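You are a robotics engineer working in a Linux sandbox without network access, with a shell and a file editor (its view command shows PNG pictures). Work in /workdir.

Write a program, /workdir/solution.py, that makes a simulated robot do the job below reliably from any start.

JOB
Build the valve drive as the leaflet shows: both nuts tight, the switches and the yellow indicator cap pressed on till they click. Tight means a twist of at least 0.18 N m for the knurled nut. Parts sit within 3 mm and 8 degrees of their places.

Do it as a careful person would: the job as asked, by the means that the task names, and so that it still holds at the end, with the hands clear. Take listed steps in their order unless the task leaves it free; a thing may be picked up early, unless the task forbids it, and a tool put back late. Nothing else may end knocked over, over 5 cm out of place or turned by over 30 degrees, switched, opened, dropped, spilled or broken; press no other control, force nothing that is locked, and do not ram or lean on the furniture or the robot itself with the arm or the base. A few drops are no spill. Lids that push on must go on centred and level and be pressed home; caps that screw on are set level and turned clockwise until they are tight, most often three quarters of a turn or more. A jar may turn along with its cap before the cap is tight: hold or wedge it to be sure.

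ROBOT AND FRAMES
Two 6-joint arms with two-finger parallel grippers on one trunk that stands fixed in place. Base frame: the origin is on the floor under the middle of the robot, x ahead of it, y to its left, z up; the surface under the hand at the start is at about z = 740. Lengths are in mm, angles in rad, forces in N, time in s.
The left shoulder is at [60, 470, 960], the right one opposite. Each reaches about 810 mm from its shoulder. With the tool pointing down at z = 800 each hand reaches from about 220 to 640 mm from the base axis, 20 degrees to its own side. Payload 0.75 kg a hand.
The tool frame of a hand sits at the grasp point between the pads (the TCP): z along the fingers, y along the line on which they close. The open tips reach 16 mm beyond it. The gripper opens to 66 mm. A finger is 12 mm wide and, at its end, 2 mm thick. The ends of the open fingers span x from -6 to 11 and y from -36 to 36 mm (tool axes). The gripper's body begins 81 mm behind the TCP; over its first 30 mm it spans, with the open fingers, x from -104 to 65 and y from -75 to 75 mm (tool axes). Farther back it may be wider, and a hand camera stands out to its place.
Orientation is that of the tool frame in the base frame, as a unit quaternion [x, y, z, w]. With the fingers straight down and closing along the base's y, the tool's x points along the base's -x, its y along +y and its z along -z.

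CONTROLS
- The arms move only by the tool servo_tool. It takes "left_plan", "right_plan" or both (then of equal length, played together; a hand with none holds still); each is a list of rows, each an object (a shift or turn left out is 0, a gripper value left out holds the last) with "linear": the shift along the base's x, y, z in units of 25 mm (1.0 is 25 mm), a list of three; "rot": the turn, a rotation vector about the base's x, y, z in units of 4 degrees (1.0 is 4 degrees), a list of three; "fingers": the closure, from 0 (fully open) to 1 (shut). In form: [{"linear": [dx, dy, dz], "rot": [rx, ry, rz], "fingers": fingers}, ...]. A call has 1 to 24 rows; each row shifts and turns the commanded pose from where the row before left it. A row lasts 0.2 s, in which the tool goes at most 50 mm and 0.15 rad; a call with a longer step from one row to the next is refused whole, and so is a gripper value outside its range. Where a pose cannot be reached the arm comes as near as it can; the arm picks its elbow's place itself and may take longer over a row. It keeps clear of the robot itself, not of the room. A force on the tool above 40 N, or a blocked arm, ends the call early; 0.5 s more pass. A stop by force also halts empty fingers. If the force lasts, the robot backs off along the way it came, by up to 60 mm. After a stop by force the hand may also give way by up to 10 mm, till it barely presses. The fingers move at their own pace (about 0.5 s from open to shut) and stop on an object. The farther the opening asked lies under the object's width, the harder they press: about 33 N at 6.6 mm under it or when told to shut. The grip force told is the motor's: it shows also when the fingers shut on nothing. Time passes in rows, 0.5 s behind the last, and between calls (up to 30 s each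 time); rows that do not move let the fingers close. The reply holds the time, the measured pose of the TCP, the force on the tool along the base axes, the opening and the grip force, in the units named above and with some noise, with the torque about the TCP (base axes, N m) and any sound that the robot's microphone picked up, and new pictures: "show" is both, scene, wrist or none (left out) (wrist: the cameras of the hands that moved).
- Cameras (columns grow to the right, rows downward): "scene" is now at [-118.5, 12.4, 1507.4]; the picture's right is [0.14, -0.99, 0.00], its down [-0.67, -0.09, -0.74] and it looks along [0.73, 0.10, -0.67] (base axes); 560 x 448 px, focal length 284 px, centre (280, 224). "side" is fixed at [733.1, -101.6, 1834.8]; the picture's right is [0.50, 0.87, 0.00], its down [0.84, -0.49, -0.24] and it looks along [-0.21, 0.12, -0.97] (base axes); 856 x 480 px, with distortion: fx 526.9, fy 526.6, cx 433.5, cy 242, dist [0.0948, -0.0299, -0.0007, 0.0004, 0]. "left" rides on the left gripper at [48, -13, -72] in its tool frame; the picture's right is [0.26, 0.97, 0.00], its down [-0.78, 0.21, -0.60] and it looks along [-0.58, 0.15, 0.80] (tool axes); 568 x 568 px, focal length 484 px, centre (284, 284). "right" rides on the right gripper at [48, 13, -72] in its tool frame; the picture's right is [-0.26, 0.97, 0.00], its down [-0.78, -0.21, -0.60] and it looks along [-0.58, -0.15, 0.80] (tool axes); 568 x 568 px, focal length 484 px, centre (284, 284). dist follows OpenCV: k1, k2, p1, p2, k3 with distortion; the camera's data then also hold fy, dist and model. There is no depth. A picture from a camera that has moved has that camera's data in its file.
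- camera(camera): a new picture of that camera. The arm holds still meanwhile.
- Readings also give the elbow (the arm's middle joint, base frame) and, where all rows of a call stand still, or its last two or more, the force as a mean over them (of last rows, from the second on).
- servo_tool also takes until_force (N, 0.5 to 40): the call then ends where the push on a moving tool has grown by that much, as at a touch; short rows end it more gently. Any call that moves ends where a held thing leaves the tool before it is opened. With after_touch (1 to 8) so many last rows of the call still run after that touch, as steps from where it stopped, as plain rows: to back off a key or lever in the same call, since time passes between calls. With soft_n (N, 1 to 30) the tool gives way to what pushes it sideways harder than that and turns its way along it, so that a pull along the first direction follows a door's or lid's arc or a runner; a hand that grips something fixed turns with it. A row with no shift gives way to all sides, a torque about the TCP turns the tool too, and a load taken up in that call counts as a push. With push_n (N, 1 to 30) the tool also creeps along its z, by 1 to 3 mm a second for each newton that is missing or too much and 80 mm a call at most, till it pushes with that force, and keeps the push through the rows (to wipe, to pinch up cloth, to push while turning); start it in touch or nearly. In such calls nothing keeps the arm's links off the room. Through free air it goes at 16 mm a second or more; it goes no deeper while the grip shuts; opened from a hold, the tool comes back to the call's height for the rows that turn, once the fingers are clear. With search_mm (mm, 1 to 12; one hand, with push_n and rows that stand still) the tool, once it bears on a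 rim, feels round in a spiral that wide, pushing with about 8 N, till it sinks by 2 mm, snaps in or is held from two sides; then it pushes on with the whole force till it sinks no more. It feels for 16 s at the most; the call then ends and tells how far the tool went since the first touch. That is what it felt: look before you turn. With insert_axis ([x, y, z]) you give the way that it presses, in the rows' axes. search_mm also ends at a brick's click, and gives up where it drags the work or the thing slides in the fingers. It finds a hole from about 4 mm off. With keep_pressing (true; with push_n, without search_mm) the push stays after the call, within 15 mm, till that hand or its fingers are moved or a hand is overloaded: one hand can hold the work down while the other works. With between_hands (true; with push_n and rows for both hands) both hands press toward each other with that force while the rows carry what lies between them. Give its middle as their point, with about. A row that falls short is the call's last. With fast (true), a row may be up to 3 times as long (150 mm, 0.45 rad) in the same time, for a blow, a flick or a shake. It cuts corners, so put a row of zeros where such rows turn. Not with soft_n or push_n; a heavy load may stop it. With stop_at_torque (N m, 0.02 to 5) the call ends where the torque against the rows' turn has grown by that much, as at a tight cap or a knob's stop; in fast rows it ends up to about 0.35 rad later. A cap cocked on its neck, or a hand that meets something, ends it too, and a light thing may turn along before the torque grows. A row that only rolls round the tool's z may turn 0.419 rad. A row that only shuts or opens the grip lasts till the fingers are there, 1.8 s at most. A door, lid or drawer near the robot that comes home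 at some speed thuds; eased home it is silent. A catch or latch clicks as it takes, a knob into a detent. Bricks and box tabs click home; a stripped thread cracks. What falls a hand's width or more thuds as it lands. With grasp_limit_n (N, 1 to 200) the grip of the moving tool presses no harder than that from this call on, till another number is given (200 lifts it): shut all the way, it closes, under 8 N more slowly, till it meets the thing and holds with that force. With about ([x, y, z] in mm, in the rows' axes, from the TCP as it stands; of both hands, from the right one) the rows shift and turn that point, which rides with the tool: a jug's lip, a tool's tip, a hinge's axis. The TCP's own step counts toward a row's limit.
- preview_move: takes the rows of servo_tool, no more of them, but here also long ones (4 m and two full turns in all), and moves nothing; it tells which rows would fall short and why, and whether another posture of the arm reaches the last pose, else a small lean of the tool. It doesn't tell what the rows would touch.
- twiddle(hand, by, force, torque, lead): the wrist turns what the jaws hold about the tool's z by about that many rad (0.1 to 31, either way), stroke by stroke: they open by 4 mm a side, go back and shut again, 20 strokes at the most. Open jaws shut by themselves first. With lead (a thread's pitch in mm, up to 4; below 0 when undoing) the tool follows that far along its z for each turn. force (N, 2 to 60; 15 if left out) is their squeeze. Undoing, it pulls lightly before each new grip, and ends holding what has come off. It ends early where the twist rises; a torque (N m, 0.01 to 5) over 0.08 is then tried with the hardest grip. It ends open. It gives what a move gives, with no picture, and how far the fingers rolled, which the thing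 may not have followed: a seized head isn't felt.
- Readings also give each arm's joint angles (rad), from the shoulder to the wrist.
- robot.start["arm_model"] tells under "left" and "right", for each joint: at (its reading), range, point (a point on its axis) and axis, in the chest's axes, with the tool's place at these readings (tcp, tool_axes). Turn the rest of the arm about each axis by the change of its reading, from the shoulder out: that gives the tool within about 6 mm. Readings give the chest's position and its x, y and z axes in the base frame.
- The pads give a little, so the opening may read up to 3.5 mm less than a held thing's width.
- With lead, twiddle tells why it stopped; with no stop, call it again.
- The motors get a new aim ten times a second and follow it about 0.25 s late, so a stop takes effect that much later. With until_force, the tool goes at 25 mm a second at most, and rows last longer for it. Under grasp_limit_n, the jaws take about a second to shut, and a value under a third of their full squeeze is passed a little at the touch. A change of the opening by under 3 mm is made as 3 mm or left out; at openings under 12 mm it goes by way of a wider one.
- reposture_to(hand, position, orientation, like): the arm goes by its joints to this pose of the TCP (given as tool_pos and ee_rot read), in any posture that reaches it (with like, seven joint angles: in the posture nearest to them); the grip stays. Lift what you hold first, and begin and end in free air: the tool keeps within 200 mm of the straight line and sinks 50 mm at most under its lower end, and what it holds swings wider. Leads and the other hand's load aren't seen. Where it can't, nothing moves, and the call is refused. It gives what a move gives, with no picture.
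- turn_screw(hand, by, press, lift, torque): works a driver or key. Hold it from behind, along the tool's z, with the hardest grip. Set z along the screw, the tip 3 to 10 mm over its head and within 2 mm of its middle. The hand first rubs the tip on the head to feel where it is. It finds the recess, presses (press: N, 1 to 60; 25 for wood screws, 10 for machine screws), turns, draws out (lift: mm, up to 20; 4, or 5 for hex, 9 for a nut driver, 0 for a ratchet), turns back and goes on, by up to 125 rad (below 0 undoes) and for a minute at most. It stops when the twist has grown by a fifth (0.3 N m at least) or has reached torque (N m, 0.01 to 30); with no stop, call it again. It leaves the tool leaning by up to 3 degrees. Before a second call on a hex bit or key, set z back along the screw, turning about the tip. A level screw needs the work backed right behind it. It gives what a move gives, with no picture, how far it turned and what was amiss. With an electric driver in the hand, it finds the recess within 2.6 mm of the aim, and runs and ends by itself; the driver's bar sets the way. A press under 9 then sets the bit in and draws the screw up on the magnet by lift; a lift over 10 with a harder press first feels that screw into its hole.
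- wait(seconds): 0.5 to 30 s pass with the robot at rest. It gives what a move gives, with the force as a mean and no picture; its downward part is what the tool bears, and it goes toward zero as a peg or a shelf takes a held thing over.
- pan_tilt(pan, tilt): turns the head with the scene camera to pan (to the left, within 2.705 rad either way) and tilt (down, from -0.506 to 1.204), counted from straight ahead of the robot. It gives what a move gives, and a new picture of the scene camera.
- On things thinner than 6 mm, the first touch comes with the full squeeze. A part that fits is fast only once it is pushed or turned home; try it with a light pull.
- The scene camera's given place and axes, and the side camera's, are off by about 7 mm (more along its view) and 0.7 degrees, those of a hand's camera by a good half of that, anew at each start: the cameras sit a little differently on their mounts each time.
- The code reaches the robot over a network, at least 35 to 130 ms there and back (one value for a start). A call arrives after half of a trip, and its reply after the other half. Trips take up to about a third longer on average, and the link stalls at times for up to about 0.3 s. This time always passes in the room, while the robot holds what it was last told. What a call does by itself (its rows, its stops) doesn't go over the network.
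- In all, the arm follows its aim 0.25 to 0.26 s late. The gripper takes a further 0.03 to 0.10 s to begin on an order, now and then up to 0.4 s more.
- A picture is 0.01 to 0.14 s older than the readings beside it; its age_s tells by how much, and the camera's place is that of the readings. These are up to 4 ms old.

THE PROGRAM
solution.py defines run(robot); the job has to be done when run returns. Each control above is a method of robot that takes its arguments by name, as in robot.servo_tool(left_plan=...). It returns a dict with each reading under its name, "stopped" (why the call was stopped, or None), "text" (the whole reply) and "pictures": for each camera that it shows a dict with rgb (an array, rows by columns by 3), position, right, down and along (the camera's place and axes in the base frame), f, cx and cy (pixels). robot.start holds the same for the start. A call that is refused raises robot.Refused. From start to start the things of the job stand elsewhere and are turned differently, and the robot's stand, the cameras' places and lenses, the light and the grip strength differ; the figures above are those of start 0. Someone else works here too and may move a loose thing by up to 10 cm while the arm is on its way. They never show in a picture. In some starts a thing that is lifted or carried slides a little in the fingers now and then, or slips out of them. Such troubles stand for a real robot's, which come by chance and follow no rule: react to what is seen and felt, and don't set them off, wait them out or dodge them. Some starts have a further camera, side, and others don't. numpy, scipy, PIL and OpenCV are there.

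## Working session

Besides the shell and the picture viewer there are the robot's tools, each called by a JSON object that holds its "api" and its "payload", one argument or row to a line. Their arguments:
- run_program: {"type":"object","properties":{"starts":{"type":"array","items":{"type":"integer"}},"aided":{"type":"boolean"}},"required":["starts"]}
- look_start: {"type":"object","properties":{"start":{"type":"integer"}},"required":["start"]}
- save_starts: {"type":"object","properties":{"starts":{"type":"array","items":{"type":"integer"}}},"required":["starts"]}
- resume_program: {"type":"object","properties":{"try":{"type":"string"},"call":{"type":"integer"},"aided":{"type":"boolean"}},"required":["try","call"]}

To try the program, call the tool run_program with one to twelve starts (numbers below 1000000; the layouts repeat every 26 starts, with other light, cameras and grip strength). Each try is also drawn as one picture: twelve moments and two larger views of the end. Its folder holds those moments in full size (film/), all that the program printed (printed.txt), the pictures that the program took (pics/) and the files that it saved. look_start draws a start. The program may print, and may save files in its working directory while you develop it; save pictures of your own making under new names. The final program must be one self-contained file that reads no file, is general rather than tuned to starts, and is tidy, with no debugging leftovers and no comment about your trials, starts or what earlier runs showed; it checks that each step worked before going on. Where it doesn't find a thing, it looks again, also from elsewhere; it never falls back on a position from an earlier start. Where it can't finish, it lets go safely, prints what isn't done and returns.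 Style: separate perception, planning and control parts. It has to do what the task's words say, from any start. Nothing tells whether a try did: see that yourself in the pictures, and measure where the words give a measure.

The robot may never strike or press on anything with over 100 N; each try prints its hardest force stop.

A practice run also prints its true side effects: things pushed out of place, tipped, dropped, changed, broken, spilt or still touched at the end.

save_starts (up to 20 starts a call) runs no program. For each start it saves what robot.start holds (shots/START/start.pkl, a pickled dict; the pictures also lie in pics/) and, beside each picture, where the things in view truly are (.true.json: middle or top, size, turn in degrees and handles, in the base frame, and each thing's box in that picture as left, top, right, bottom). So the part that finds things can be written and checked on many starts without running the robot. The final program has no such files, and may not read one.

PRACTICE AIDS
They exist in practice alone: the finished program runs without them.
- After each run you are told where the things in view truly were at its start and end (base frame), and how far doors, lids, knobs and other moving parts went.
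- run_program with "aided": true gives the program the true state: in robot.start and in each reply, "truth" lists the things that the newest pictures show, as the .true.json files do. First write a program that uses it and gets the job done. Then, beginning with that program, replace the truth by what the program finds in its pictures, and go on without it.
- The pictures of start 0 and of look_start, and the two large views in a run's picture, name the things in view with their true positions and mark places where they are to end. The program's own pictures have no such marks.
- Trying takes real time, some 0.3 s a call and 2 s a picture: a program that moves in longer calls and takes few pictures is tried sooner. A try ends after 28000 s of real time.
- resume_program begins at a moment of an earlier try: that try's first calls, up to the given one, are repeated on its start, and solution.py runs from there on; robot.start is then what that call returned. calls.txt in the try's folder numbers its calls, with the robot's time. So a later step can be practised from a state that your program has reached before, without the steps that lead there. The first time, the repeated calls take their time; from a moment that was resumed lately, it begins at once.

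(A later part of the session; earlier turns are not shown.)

```bash
cd /workdir; cat src/s60_handling.py src/s65_fastening.py src/s70_building.py
```

```text
from s55_eyes import *  # LINK

# =====================================================================================
# Control: picking parts up, setting them down and guiding them onto their seats
# =====================================================================================

HOVER = 5.0              # between a held part and the top of its guide


class Handler:
    def __init__(self, eyes):
        self.eyes, self.planner = eyes, eyes.planner
        self.room, self.calibration = eyes.room, eyes.calibration
        self.picked_at = None

    def pick(self, part, transfer):
        """Look at the part from behind the grasp, grip it and lift it."""
        arm, width = self.eyes.use(transfer.hand), transfer.width
        opening = min(width + 2 * PICK_GAP, FULL_OPENING)
        for _ in range(3):
            planned = part.pose @ transfer.grasp
            arm.travel(*self.planner.lookout(arm.hand, planned, opening))
            if not self.eyes.inspect(arm, part):
                self.fail(arm, planned, "the %s is not where it was" % part.kind.name)
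            tool = part.pose @ transfer.grasp
            log("look", gap(tool, planned) * [1, 1, 1, 57, 57, 57], part.quality)  # LINK
            if not self.planner.can_grip(arm.hand, tool, width, PICK_GAP, part):
                raise Setback("the %s cannot be gripped as planned" % part.kind.name)
            if norm(gap(tool, planned)[:3]) < 9:
                break
        arm.move(backed_off(tool, 30), opening=opening)
        if not (arm.move(tool, 12) and arm.settle(tool, side=1.3, height=1.0, turn=1.5 * DEG)):
            if arm.stopped or norm(apply(arm.tool, TIP) - apply(tool, TIP)) > 2.8:
                log("at grasp", gap(arm.tool, tool) * [1, 1, 1, 57, 57, 57], arm.force)  # LINK
                arm.move(backed_off(tool))
                self.fail(arm, tool, "the fingers did not get round the %s" % part.kind.name)
        in_hand = inv(arm.tool) @ part.pose
        arm.grip(0)
        log("closed", arm.opening, width, gap(arm.tool, tool) * [1, 1, 1, 57, 57, 57])  # LINK
        if not width - 4 < arm.opening < width + 2:
            arm.grip(opening)
            arm.move(backed_off(tool))
            self.fail(arm, tool, "the fingers did not close on the %s" % part.kind.name)
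        arm.held, arm.width, part.fast, self.picked_at = part, width, False, arm.tool
        arm.in_hand = arm.gripped = centred(in_hand, inv(transfer.grasp))
        arm.move(shifted(arm.tool, self.lift_for(part) * Z), 12)
        self.eyes.check_hold(arm, self.eyes.snap(arm))
        return arm

    def fail(self, arm, tool, reason):
        self.planner.shunned.append((arm.hand, tool))
        raise Setback(reason)

    def top(self):
        """Height of the assembly as it stands."""
        return float(self.room.assembly.corners()[:, 2].max())

    def lift_for(self, part):
        """How far a part has to go straight up to be free."""
        T = self.room.on_casting(part.pose)
        return max(self.top() + HOVER - T[2, 3], 12) if (np.abs(T[:2, 3]) < [115, 38]).all() else 28.0

    def release(self, arm, finger_gap):
        """Open the fingers and go back to where the part can be seen."""
        part, opening = arm.held, min(arm.width + 2 * finger_gap, FULL_OPENING)
        part.pose, arm.held = arm.tool @ arm.in_hand, None
        arm.grip(opening)
        T, wide = self.planner.lookout(arm.hand, arm.tool, opening)
        arm.move(T, 14)
        if wide > opening:
            arm.grip(wide)

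    def placement(self, arm, goals, finger_gap):
        return self.planner.placement(arm.hand, arm.held, arm.in_hand, arm.width, goals, finger_gap)

    def set_down(self, arm, goals):
        """Stand the held part in one of these poses, or else back where it came from."""
        part = arm.held
        for _ in range(3):
            goal, gripped = self.placement(arm, goals, PICK_GAP), arm.gripped
            if goal is None:
                goal = self.placement(arm, self.planner.resting_poses(part), PICK_GAP)
            tool = self.picked_at if goal is None else goal @ inv(arm.in_hand)
            arm.travel(shifted(tool, 22 * Z))
            self.eyes.check_hold(arm, self.eyes.snap(arm))
            if arm.gripped is gripped:
                break
        tool = tool if goal is None else goal @ inv(arm.in_hand)
        arm.move(shifted(tool, 5 * Z), 10)
        for depth in (1.5, 4.0, 6.5):
            arm.move(shifted(tool, -depth * Z), 4, free=False)
            log("down", depth, gap(arm.tool, tool) * [1, 1, 1, 57, 57, 57])  # LINK
            if arm.stopped or arm.tool[2, 3] > tool[2, 3] - depth + 1.5:
                break
        self.release(arm, PICK_GAP)

    def over(self, arm, rest, height):
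        """The tool's pose with the held part at this height over its place (casting's frame)."""
        return self.calibration.casting() @ shifted(rest, (height - rest[2, 3]) * Z) @ inv(arm.in_hand)

    def height(self, arm):
        return self.room.on_casting(arm.tool @ arm.in_hand)[2, 3]

    def look_down(self, arm):
        picture = self.eyes.snap(arm)
        self.eyes.check_hold(arm, picture)
        self.calibration.loosen(0.4)
        return self.eyes.learn_casting(picture)

    def bring_over(self, arm, step):
        """Carry the held part to high over its seat; the pose (casting's frame) in which it is to be put on."""
        for _ in range(4):
            goal, gripped = self.placement(arm, [self.calibration.casting() @ step.rest], RELEASE_GAP), arm.gripped
            if goal is None:
                raise Setback("the %s cannot be put on as it is held" % step.kind.name)
            rest = self.room.on_casting(goal)
            arm.travel(self.over(arm, rest, max(self.top() + 12, step.entries[0] + 22)))
            self.look_down(arm)
            if arm.gripped is gripped:
                break
        return rest

    def lower(self, arm, rest, height, stride, free=False):
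        arm.move(self.over(arm, rest, height), stride, free=free)
        log("lower", height - rest[2, 3], gap(self.room.on_casting(arm.tool @ arm.in_hand), rest) * [1, 1, 1, 57, 57, 57], arm.force, arm.stopped or "")  # LINK

    def thread(self, arm, step, rest, leeway):
        """Lower the held part onto its guides, helping it in where it catches; False if it stays caught."""
        floor, foot = rest[2, 3], arm.in_hand[:3, 3]
        stages = [(max(entry - 7, floor - 2), (entry - 1.5 + max(entry - 7, floor)) / 2, 4) for entry in step.entries]
        for height, passed, stride in stages + [(floor - 2, floor + 2.5, 8)]:
            if self.height(arm) > height + 2.8:
                self.lower(arm, rest, height, stride)
            if self.height(arm) > passed + leeway:
                arm.push(-8 * Z, foot)
                log("helped", gap(self.room.on_casting(arm.tool @ arm.in_hand), rest) * [1, 1, 1, 57, 57, 57], arm.force)  # LINK
                if self.height(arm) > passed + leeway:
                    return False
        return True

    def put_on(self, arm, step):
        """Guide the held part onto its place, trying anew beside where it catches. It stays in the fingers."""
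        rest, gripped, hover = self.bring_over(arm, step), arm.gripped, step.entries[0] + HOVER
        for attempt in range(8):
            aimed = shifted(rest, (0, 0, 1.0, 1.0, 1.0, 1.8, 1.8, 1.8)[attempt] * rot_z(2.2 * attempt) @ X)
            self.lower(arm, aimed, hover + 1, 10, True)
            self.look_down(arm)
            if arm.gripped is not gripped and norm(gap(self.over(arm, rest, hover), arm.tool)[3:]) > 5 * DEG:
                self.lower(arm, self.room.on_casting(arm.tool @ arm.in_hand), self.top() + 12, 12, True)
                rest, gripped = self.bring_over(arm, step), arm.gripped
                continue
            arm.settle(self.over(arm, aimed, hover), arm.in_hand[:3, 3], side=1.0, height=2.5)
            log("aim", attempt, gap(self.room.on_casting(arm.tool @ arm.in_hand), rest) * [1, 1, 1, 57, 57, 57])  # LINK
            arm.clicked = False
            done = self.thread(arm, step, aimed, 0.2 * attempt)
            self.calibration.loosen(0.5)
            if done:
                return
            self.lower(arm, aimed, hover + 6, 10)
            arm.sync()
        self.lower(arm, rest, self.top() + 12, 12, True)
        self.fail(arm, self.over(arm, rest, rest[2, 3]), "the %s does not go onto its seat" % step.kind.name)

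    def free_hands(self):
        """Set down what is held, and take the fingers up out of whatever they are near."""
        for arm in self.eyes.arms.values():
            if arm.held:
                arm.move(shifted(arm.tool, self.lift_for(arm.held) * Z), 12)
                self.set_down(arm, self.planner.resting_poses(arm.held))
            elif self.room.clearance(apply(arm.tool, arm.skin(arm.opening))).min() < 8:
                if arm.opening < FULL_OPENING - 1 and self.room.clearance(apply(arm.tool, arm.skin(arm.opening))).min() < 1:
                    arm.grip(arm.opening + 2 * RELEASE_GAP)
                arm.move(backed_off(arm.tool), 14)
from s60_handling import *  # LINK

# =====================================================================================
# Control: screwing the nuts tight and pressing parts home
# =====================================================================================

TIGHT = 0.42             # N m as read, well over what is asked and under what the fingers can give


class Fastener:
    def __init__(self, eyes):
        self.eyes, self.planner = eyes, eyes.planner
        self.room, self.calibration = eyes.room, eyes.calibration

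    def push_home(self, arm, point, forces):
        """Press a point of the tool straight down, harder and harder, till a click is heard."""
        at = arm.tool
        for force in forces:
            if arm.clicked:
                break
            arm.push(-force * Z, point, at, 6 if force < 36 else 30)
            log("push", force, gap(arm.tool, at) * [1, 1, 1, 57, 57, 57], arm.force, arm.clicked, (arm.stopped or "")[:60])  # LINK
        arm.push(-1 * Z, point, stride=15)
        self.calibration.loosen(1.0)
        return arm.clicked

    def press_held(self, arm):
        arm.held.fast = self.push_home(arm, arm.in_hand[:3, 3], (14, 21, 27, 32))

    def press(self, step, part):
        """Press a part home with the fingertips on its top."""
        plan = self.planner.pressing(part)
        if plan is None:
            raise Setback("the %s cannot be reached from above" % part.kind.name)
        hand, touch, point = plan
        arm, place = self.eyes.use(hand), self.room.on_casting(part.pose)
        arm.travel(*self.planner.lookout(hand, part.pose @ touch, 40))
        self.eyes.seen_on_casting(self.eyes.snap(arm), part, place)
        tool = part.pose @ touch
        arm.move(shifted(tool, 8 * Z), 12, PRESSED[part.kind][1])
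        arm.settle(shifted(tool, 6 * Z), point, side=1.0, height=2.5)
        arm.clicked = False
        arm.move(shifted(tool, -2 * Z), 4, free=False)
        part.fast = self.push_home(arm, point, (18, 26, 32, 44, 58))
        arm.move(backed_off(tool), 14, free=False)
        arm.grip(FULL_OPENING)
        if not part.fast:
            self.planner.shunned.append((hand, tool))
            raise Setback("the %s did not click" % part.kind.name)

    @staticmethod
    def twist(arm):
        """The clockwise torque on what the fingers hold, going by the wrist's own motor."""
        axis = arm.tool[:3, 2]
        return float(arm.torque @ axis / axis[2])

    def snug(self, arm, tool_at, span):
        """Turn on in small steps while the twist rises; the angle turned, and whether the nut is tight."""
        for angle in np.arange(4 * DEG, min(span, 40 * DEG) + DEG, 4 * DEG):
            arm.follow([arm.joints_for(tool_at(angle))], free=False, rest=2)
            log("snug", angle / DEG, self.twist(arm), arm.torque * 10, arm.opening)  # LINK
            if self.twist(arm) > TIGHT or (angle > 10 * DEG and self.twist(arm) < 0.15):
                break
        return angle, self.twist(arm) > TIGHT

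    def tighten(self, step, nut):
        """Screw a nut down till it is tight, planning the strokes anew as it sinks."""
        nut.fast = False
        for _ in range(5):
            if not nut.fast:
                self.screw(step, nut, 4 * np.pi)
        if not nut.fast:
            raise Setback("the nut does not come tight")

    def screw(self, step, nut, most):
        """Turn a nut clockwise stroke by stroke, till it is tight or has gone round by this angle."""
        low, high = step.seat[2, 3], step.rest[2, 3]
        height = np.clip(self.room.on_casting(nut.pose)[2, 3], low, high)

        def nut_at(angle):
            return pose([*step.seat[:2, 3], max(height - THREAD_PITCH * angle / (2 * np.pi), low)], rot_z(-angle))

        def tool_at(angle):
            return self.calibration.casting() @ nut_at(angle) @ grasp

        def path(first, last):
            return [arm.joints_for(tool_at(a)) for a in np.linspace(first, last, int(abs(last - first) / 0.07) + 2)[1:]]
        plan = self.planner.stroke(nut, self.calibration.casting() @ pose(nut_at(most)[:3, 3]))
        if plan is None:
            raise Setback("the nut cannot be turned")
        hand, grasp, span = plan
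        log("stroke", hand, span / DEG, angle_between(grasp[:3, 2], -Z) / DEG)  # LINK
        arm, opening = self.eyes.use(hand), NUT_WIDTH + 2 * STROKE_GAP
        arm.travel(*self.planner.lookout(hand, tool_at(0), opening))
        total, unseen, resisting = 0.0, np.inf, False
        while total < most and not nut.fast:
            if unseen > 2.5:
                if not self.eyes.seen_on_casting(self.eyes.snap(arm), nut, pose(nut_at(0)[:3, 3])):
                    raise Setback("the nut is not seen on its post")
                height, unseen = np.clip(self.room.on_casting(nut.pose)[2, 3], low, high), 0.0
            if total == 0:
                arm.move(backed_off(tool_at(0), 25), opening=opening)
                arm.move(tool_at(0), 12)
            arm.settle(tool_at(0), side=1.3, height=1.5, turn=2 * DEG)
            arm.grip(0)
            if abs(arm.opening - NUT_WIDTH) > 3.5:
                raise Setback("the fingers did not close on the nut")
            angle, nut.fast = self.snug(arm, tool_at, span) if resisting or height < low + 0.3 else (0.0, False)
            if not nut.fast and angle < span - DEG:
                arm.follow(path(angle, span), 25, free=False, stop_at_torque=0.25)
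                short = heading(self.room.on_casting(arm.tool)[:3, 1]) - heading((nut_at(span) @ grasp)[:3, 1])
                angle = span - max((short + 0.2) % (2 * np.pi) - 0.2, 0) * bool(arm.stopped)
                log("turned", angle / DEG, height - low, self.twist(arm), arm.force, gap(arm.tool, tool_at(angle)) * [1, 1, 1, 57, 57, 57], (arm.stopped or "")[:70])  # LINK
            resisting = bool(arm.stopped) or self.twist(arm) > 0.2
            arm.grip(opening)
            self.calibration.loosen(0.5)
            if not nut.fast:
                arm.sync()
                height, total, unseen = nut_at(angle)[2, 3], total + max(angle, 0.25), unseen + max(angle, 0.6)
                arm.follow(path(angle, 0), swing=0.35 if span > np.pi else ROW_TURN)
        nut.pose = self.calibration.casting() @ (step.seat if nut.fast else nut_at(0))
        arm.move(backed_off(arm.tool), 14)
from s65_fastening import *  # LINK

# =====================================================================================
# The job, step by step
# =====================================================================================

MOST_MOVES = 16          # for one step of the leaflet


class Builder:
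    def __init__(self, robot):
        self.room = Room(Calibration())
        self.planner = Planner(self.room)
        self.arms = both_arms(robot, self.planner)
        self.eyes = Eyes(robot, self.arms, self.planner)
        self.handler, self.fastener = Handler(self.eyes), Fastener(self.eyes)

    def candidates(self, step):
        """The parts that could serve for the step, the nearest to its seat first."""
        room, kind = self.room, step.kind
        if kind in room.lost or not room.of_kind(kind):
            self.eyes.find(kind)
        if not room.of_kind(kind):
            raise Setback("the %s was not found" % kind.name)
        return sorted(room.of_kind(kind), key=lambda part: norm(room.on_casting(part.pose)[:3, 3] - step.seat[:3, 3]))

    def bring(self, step, parts):
        """Move one of the parts onto the step's seat, or to where a better grasp can be had."""
        for part in parts:
            transfer = self.planner.transfer(part, self.room.calibration.casting() @ step.rest)
            if transfer:
                break
        else:
            self.room.lose(parts[0])
            raise Setback("no hand can bring the %s to its seat" % step.kind.name)
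        log("transfer", transfer.hand, transfer.seated, "lean", angle_between((part.pose @ transfer.grasp)[:3, 2], -Z) / DEG, part.middle)  # LINK
        arm = self.handler.pick(part, transfer)
        if not transfer.seated:
            self.handler.set_down(arm, [transfer.goal])
            return
        self.handler.put_on(arm, step)
        if part.kind in PRESSED:
            self.fastener.press_held(arm)
        self.handler.release(arm, RELEASE_GAP)
        part.pose = self.room.calibration.casting() @ (step.seat if part.fast else step.rest)

    def advance(self, step):
        """Make the next move of a step; True once the step is seen to be done."""
        room, parts = self.room, self.candidates(step)
        part, place = parts[0], room.on_casting(parts[0].pose)
        if not step.holds(place):
            self.bring(step, parts)
            return False
        self.eyes.check_on_casting(part, pose([*step.seat[:2, 3], place[2, 3]]))
        if part not in room.parts or not step.holds(room.on_casting(part.pose)):
            raise Setback("the %s is not in its place" % part.kind.name)
        if part.kind is NUT and not (part.fast and room.on_casting(part.pose)[2, 3] < step.seat[2, 3] + 2):
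            self.fastener.tighten(step, part)
        elif part.kind in PRESSED and not part.fast:
            self.fastener.press(step, part)
        else:
            room.fit(step, part)
        return step in room.fitted

    def carry_out(self, step):
        reason = "the %s does not stay in its place" % step.kind.name
        log("==", step.kind.name)  # LINK
        for _ in range(MOST_MOVES):
            try:
                self.handler.free_hands()
                if self.advance(step):
                    return
            except Setback as setback:
                reason = str(setback)
                log("SETBACK", reason)  # LINK
        raise Setback(reason)

    def withdraw(self):
        """Leave both hands empty and clear of the work."""
        for _ in range(3):
            try:
                self.handler.free_hands()
                for arm in self.arms.values():
                    self.eyes.park(arm)
                return
            except Setback as setback:
                print("While withdrawing:", setback)

    def build(self):
        try:
            self.eyes.survey()
            for step in STEPS:
                self.carry_out(step)
        except Setback as setback:
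            print("Stopped:", setback)
        finally:
            self.withdraw()
        undone = [step.kind.name for step in STEPS if step not in self.room.fitted]
        print("Not done: " + ", ".join(undone) if undone else "The valve drive is built.")


def run(robot):
    Builder(robot).build()
```

```bash
cd /workdir; cat src/s30_tracking.py src/s35_calibration.py
```

```text
from s20_models import *  # LINK

# =====================================================================================
# Perception: fitting a known shape to the edges of a picture
# =====================================================================================

OPPONENT = np.array([[0.33, 0.34, 0.33], [0.8, -0.8, 0.0], [0.4, 0.4, -0.8]], np.float32)
EDGE_CONTRAST = 0.02     # slope of log brightness per pixel that counts as half an edge
DIRECTIONS = 8


class Picture:
    """One camera picture with its lens, its colour slopes and what is known to be in front."""

    def __init__(self, shot):
        self.rgb = np.asarray(shot["rgb"])
        self.height, self.width = self.rgb.shape[:2]
        self.focal = float(shot["f"])
        self.centre = np.array([shot["cx"], shot["cy"]], float) - 0.5
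        axes = np.array([shot["right"], shot["down"], shot["along"]], float).T
        self.reading = pose(shot["position"], Rotation.from_matrix(axes).as_matrix())
        self.camera = self.reading       # best belief of the camera's pose in the room
        self.hand = self.joints = self.grey = None      # of a hand's camera
        self.blockers = []               # (body, pose in the camera's frame, margin)
        smooth = cv2.GaussianBlur(self.rgb.astype(np.float32), (0, 0), 0.7)
        self.colour = np.log(smooth + 16) @ OPPONENT.T
        self.slope_u = cv2.Scharr(self.colour, cv2.CV_32F, 1, 0, scale=1 / 32)
        self.slope_v = cv2.Scharr(self.colour, cv2.CV_32F, 0, 1, scale=1 / 32)
        self._ridges = {}

    def screened(self, blockers):
        """The same picture with other things known to be in front."""
        other = copy.copy(self)
        other.blockers = blockers
        return other

    def project(self, points):
        return points[..., :2] / np.maximum(points[..., 2:], 1.0) * self.focal + self.centre

    def rays(self, pixels):
        flat = (np.asarray(pixels, float) - self.centre) / self.focal
        return np.concatenate([flat, np.ones(flat.shape[:-1] + (1,))], -1)

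    def on_level(self, pixels, z):
        """Where the rays through these pixels meet a level plane of the room."""
        rays = self.rays(pixels) @ self.camera[:3, :3].T
        return self.camera[:3, 3] + rays * (z - self.camera[2, 3]) / np.minimum(rays[..., 2:], -0.05)

    def spread(self, shift, turn):
        """Covariance in the camera's axes from standard deviations in the room's."""
        return spread_of(shift, turn, self.camera[:3, :3].T)

    def shows(self, points, border=3):
        """Which points (camera frame) are in the picture and not behind a blocker."""
        pixels = self.project(points)
        seen = (points[:, 2] > 20) & (pixels > border).all(1)
        seen &= (pixels < [self.width - 1 - border, self.height - 1 - border]).all(1)
        for body, T, margin in self.blockers:
            back = inv(T)
            seen[seen] = ~body.hides(apply(back, points[seen]), back[:3, 3], margin)
        return seen

    def sample(self, image, pixels):
        pixels = pixels.astype(np.float32)
        return cv2.remap(image, pixels[..., 0], pixels[..., 1], cv2.INTER_LINEAR,
                         borderMode=cv2.BORDER_REPLICATE)

    def profiles(self, pixels, normals, offsets):
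        """Edge strength across each sample, for edges that run the expected way."""
        tangents = normals[:, ::-1] * [-1, 1]
        line = pixels[:, None] + offsets[None, :, None] * normals[:, None]
        du = sum(self.sample(self.slope_u, line + s * tangents[:, None]) for s in (-1, 0, 1)) / 3
        dv = sum(self.sample(self.slope_v, line + s * tangents[:, None]) for s in (-1, 0, 1)) / 3
        nu, nv = normals[:, 0, None, None], normals[:, 1, None, None]
        across = np.linalg.norm(du * nu + dv * nv, axis=-1)
        along = np.linalg.norm(dv * nu - du * nv, axis=-1)
        return across, np.maximum(across - 1.2 * along, 0)

    def ridges(self, spread):
        """Per direction, how near each pixel is to an edge across that direction."""
        if not self._ridges:
            uu, vv = (self.slope_u ** 2).sum(-1), (self.slope_v ** 2).sum(-1)
            uv = (self.slope_u * self.slope_v).sum(-1)
            layers = []
            for a in np.arange(DIRECTIONS) * np.pi / DIRECTIONS:
                c, s = np.float32(np.cos(a)), np.float32(np.sin(a))
                across = np.maximum(c * c * uu + 2 * c * s * uv + s * s * vv, 0)
                along = np.maximum(uu + vv - across, 0)
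                strength = np.maximum(np.sqrt(across) - 1.5 * np.sqrt(along) - 0.003, 0)
                layers.append(strength / (strength + EDGE_CONTRAST))
            self._ridges[0] = layers
        if spread not in self._ridges:
            disc = cv2.getStructuringElement(cv2.MORPH_ELLIPSE, (2 * spread - 1,) * 2)
            layers = [cv2.GaussianBlur(cv2.dilate(layer, disc), (0, 0), 0.7 * spread)
                      for layer in self._ridges[0]]
            layers = np.array(layers)
            self._ridges[spread] = layers - 0.5 * layers.mean(0)
        return self._ridges[spread]


class Fit:
    """A body's pose in the camera's frame, what the edges tell of it, and how well they agree."""

    def __init__(self, T, information=None, agreement=0.0, support=0.0):
        self.pose = T
        self.information = np.zeros((6, 6)) if information is None else information
        self.agreement = agreement       # share of the expected edges that were found
        self.support = support           # their summed weight


def visible_edges(picture, body, T):
    """Index, camera-frame point, pixel, pixel normal and weight of each edge sample in view."""
    eye = inv(T)[:3, 3]
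    points, tangents, weights = body.edges(eye)
    index = np.flatnonzero(weights > 0)
    index = index[picture.shows(apply(T, points[index]))]
    index = index[~body.hides(points[index], eye)]
    seen = apply(T, points[index])
    pixels = picture.project(seen)
    run = picture.project(seen + 0.01 * tangents[index] @ T[:3, :3].T) - pixels
    normals = run[:, ::-1] * [1, -1] / np.maximum(np.linalg.norm(run, axis=1), 1e-9)[:, None]
    return index, seen, pixels, normals, weights[index]


def edge_candidates(picture, pixels, normals, reach, keep=4):
    """Offsets and strengths (0 to 1) of the clearest edges across each sample."""
    step = 0.5 if reach <= 5 else 1.0
    offsets = np.arange(-reach, reach + step / 2, step)
    across, clear = picture.profiles(pixels, normals, offsets)
    before, here, after = across[:, :-2], across[:, 1:-1], across[:, 2:]
    strength = np.maximum(clear[:, 1:-1] - 0.003, 0) * ((here >= before) & (here > after))
    place = offsets[1:-1] + 0.5 * step * (before - after) / np.minimum(before - 2 * here + after, -1e-9)
    best = np.argsort(-strength, axis=1)[:, :keep]
    strength = np.take_along_axis(strength, best, 1)
    place = np.where(strength > 0, np.take_along_axis(place, best, 1), 0)
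    return place, strength / (strength + EDGE_CONTRAST)


def edge_jacobian(picture, seen, normals, origin):
    """Pixels that each sample moves along its normal per unit of a nudge."""
    scale = picture.focal / seen[:, 2]
    shift = np.c_[normals, -(normals * seen[:, :2]).sum(1) / seen[:, 2]] * scale[:, None]
    return np.c_[shift, np.cross(seen - origin, shift)]


def refine(picture, body, T, expected, covariance, reaches=(8, 4, 3)):
    """Pull the pose T onto the picture's edges, held by a prior (expected, covariance)."""
    prior = np.linalg.inv(covariance)
    for reach in reaches:
        _, seen, pixels, normals, weights = visible_edges(picture, body, T)
        if len(seen) < 8:
            return Fit(expected)
        place, strength = edge_candidates(picture, pixels, normals, reach)
        J = edge_jacobian(picture, seen, normals, T[:3, 3])
        pull = prior @ gap(expected, T)
        step = np.zeros(6)
        for spread in np.geomspace(reach / 2, max(reach / 5, 0.7), 5):
            miss = place - (J @ step)[:, None]
            share = strength * np.exp(-0.5 * (miss / spread) ** 2)
            share /= share.sum(1, keepdims=True) + 0.15
            trust = weights / (2.0 * max(spread, 1.0) ** 2)
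            information = (J.T * (trust * share.sum(1))) @ J
            step = np.linalg.solve(information + prior, J.T @ (trust * (share * place).sum(1)) + pull)
        T = nudged(T, step)
    near = np.exp(-0.5 * (place - (J @ step)[:, None]) ** 2)
    support = float(weights @ (np.minimum(2 * strength, 1) * near).max(1))
    return Fit(T, information, support / weights.sum(), support)


def direction_layers(normals):
    return np.round(np.arctan2(normals[:, 1], normals[:, 0]) / np.pi * DIRECTIONS).astype(int) % DIRECTIONS


def search(picture, body, expected, covariance, rng, keep=3, count=1500):
    """Likely poses within the prior, found by drawing many and narrowing down on the best."""
    _, seen, _, normals, weights = visible_edges(picture, body, expected)
    if len(seen) < 8:
        return []
    some = rng.permutation(len(seen))[:250]
    arms, normals, weights = seen[some] - expected[:3, 3], normals[some], weights[some]
    layer = direction_layers(normals)
    root = np.linalg.cholesky(covariance)
    J = edge_jacobian(picture, seen[some], normals, expected[:3, 3])
    wander = np.sqrt(((J @ root) ** 2).sum(1).mean())
    arms = arms.astype(np.float32)

    def merit(draws, spread):
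        steps = draws @ root.T
        turns = Rotation.from_rotvec(steps[:, 3:]).as_matrix().astype(np.float32)
        origins = (expected[:3, 3] + steps[:, None, :3]).astype(np.float32)
        pixels = picture.project(arms @ turns.transpose(0, 2, 1) + origins) + 0.5
        u = np.clip(pixels[..., 0], 0, picture.width - 1).astype(int)
        v = np.clip(pixels[..., 1], 0, picture.height - 1).astype(int)
        return picture.ridges(spread)[layer, v, u] @ weights / weights.sum() - 0.002 * (draws ** 2).sum(1)

    # Draws are scattered most in the directions that move the edges least.
    moves, axes = np.linalg.eigh((J @ root).T @ (J @ root) / len(J))
    draws = np.vstack([np.zeros(6), rng.normal(size=(count, 6))])
    for spread in [s for s in (6, 6, 3, 3, 2) if s <= max(wander, 3)]:
        best = draws[np.argsort(-merit(draws, spread))[:40]]
        scatter = np.minimum(0.6 * spread / np.sqrt(np.maximum(moves, 1e-9)), 0.5)
        draws = np.vstack([best, np.repeat(best, 20, 0) + (rng.normal(size=(800, 6)) * scatter) @ axes.T])
    found = []
    for draw in draws[np.argsort(-merit(draws, 2))[:200]]:
        if all(np.sqrt(np.mean((J @ root @ (draw - other)) ** 2)) > 3 for other in found):
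            found.append(draw)
            if len(found) == keep:
                break
    return [nudged(expected, root @ draw) for draw in found]


def locate(picture, body, expected, covariance, rng, keep=3):
    """The best fit of a body near its expected pose in the camera's frame."""
    prior = np.linalg.inv(covariance)

    def merit(fit):
        off = gap(fit.pose, expected)
        return fit.agreement - 0.003 * off @ prior @ off
    starts = search(picture, body, expected, covariance, rng, keep)
    fits = [refine(picture, body, T, expected, covariance, (6, 3, 3)) for T in starts]
    return max(fits, key=merit, default=Fit(expected))


def spread_of(shift, turn, axes=np.eye(3)):
    """Covariance of a pose from its standard deviations along and about the given axes."""
    covariance = np.zeros((6, 6))
    covariance[:3, :3] = axes * (np.ones(3) * shift) ** 2 @ axes.T
    covariance[3:, 3:] = axes * (np.ones(3) * turn) ** 2 @ axes.T
    return covariance


def carried(covariance, lever):
    """Covariance of a point that lies at lever from the origin of an uncertain pose."""
    A = np.eye(6)
    A[:3, 3:] = -skew(lever)
    return A @ covariance @ A.T


def rotated(matrix, R):
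    """A covariance or information matrix in other axes."""
    A = np.kron(np.eye(2), R)
    return A @ matrix @ A.T


def sweep(picture, body, centre, ranges, pitch, yaws, spread, keep=3):
    """The poses on a grid on the bench (room frame) at which the body's edges match best."""
    steps = np.array(list(itertools.product(*(np.arange(-r, r + 1, pitch) for r in ranges), [0])), np.float32)
    to_camera, ridges, found = inv(picture.camera), picture.ridges(spread), []
    shifts = (steps @ to_camera[:3, :3].T).astype(np.float32)
    for yaw in yaws:
        T = pose([centre[0], centre[1], BENCH_Z], rot_z(yaw))
        _, seen, _, normals, weights = (a[::max(1, len(a) // 120)] for a in visible_edges(picture, body, to_camera @ T))
        if len(seen) < 20:
            continue
        pixels = picture.project(seen.astype(np.float32) + shifts[:, None]) + 0.5
        u = np.clip(pixels[..., 0], 0, picture.width - 1).astype(int)
        v = np.clip(pixels[..., 1], 0, picture.height - 1).astype(int)
        merits = ridges[direction_layers(normals), v, u] @ weights / weights.sum()
        found += [(merits[i], shifted(T, steps[i])) for i in np.argsort(-merits)[:3]]
    poses = []
    for _, T in sorted(found, key=lambda item: -item[0]):
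        if len(poses) < keep and all(norm(gap(T, other) * [1, 1, 1, 0, 0, 100]) > 20 for other in poses):
            poses.append(T)
    return poses
from s25_kinematics import *  # LINK
from s30_tracking import *  # LINK

# =====================================================================================
# Perception: where the hands and their cameras truly are
# =====================================================================================


class Calibration:
    """Kalman filter over the joints' zero errors, the camera mounts and the casting's place."""

    JOINTS = {"left": slice(0, 6), "right": slice(12, 18)}
    MOUNT = {"left": slice(6, 12), "right": slice(18, 24)}
    CASTING = slice(24, 27)
    PLAY = np.array([0.7, 0.7, 0.8, 1.5, 1.5, 1.2]) * 1e-3      # what differs from look to look

    def __init__(self):
        self.state = np.zeros(27)
        one_hand = [0.012, 0.008, 0.012, 0.04, 0.025, 0.06] + [3.5] * 3 + [0.35 * DEG] * 3
        self.covariance = np.diag(np.array(one_hand * 2 + [0, 0, 0]) ** 2)
        self.last_joints = {}

    def offsets(self, hand):
        return self.state[self.JOINTS[hand]]

    def mount(self, hand):
        return nudged(nominal_mount(hand), self.state[self.MOUNT[hand]])

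    def tool(self, hand, joints):
        return forward(hand, joints + self.offsets(hand))

    def camera(self, hand, joints):
        return self.tool(hand, joints) @ self.mount(hand)

    def casting(self):
        x, y, yaw = self.state[self.CASTING]
        return pose([x, y, BENCH_Z], rot_z(yaw))

    def set_casting(self, T):
        self.state[self.CASTING] = T[0, 3], T[1, 3], heading(T[:3, 0])
        self.loosen(25)

    def loosen(self, shift):
        """The casting stands free, and may have been pushed about this far."""
        self.covariance[self.CASTING, self.CASTING] += np.diag(np.array([shift, shift, shift / 180]) ** 2)

    def _linearised(self, predict):
        here, state = predict(), self.state
        J = np.zeros((6, len(state)))
        for i in range(len(state)):
            self.state = state.copy()
            self.state[i] += 1e-5
            J[:, i] = gap(predict(), here) / 1e-5
        self.state = state
        return here, J

    def _noise(self, hand, J):
        by_joints = J[:, self.JOINTS[hand]] * self.PLAY
        return by_joints @ by_joints.T + spread_of(0.15, 0.03 * DEG)

    def _in_camera(self, hand, joints, thing):
        return lambda: inv(self.camera(hand, joints)) @ thing()

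    def expect(self, hand, joints, thing=None):
        """Pose and covariance in the hand's camera of a pose in the room (by default the casting)."""
        T, J = self._linearised(self._in_camera(hand, joints, self.casting if thing is None else lambda: thing))
        return T, J @ self.covariance @ J.T + self._noise(hand, J)

    def _update(self, hand, predict, fit):
        before = self.state.copy()
        blur = np.linalg.inv(fit.information + np.linalg.inv(spread_of(100, 1.0)))
        for _ in range(3):
            T, J = self._linearised(predict)
            S = J @ self.covariance @ J.T + self._noise(hand, J) + blur
            gain = self.covariance @ J.T @ np.linalg.inv(S)
            self.state = before + gain @ (gap(fit.pose, T) + J @ (self.state - before))
        self.covariance = self.covariance - gain @ S @ gain.T
        self.covariance = (self.covariance + self.covariance.T) / 2

    def drift(self, hand, joints):
        """The zero errors change a little with the posture."""
        moved = norm((joints - self.last_joints.get(hand, joints))[:5])
        self.last_joints[hand] = joints
        block = self.JOINTS[hand]
        self.covariance[block, block] += np.diag(self.PLAY ** 2) * (0.03 + min(moved, 0.6))

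    def saw_fingers(self, hand, fit):
        self._update(hand, lambda: inv(self.mount(hand)), fit)

    def saw_casting(self, hand, joints, fit):
        self._update(hand, self._in_camera(hand, joints, self.casting), fit)
```

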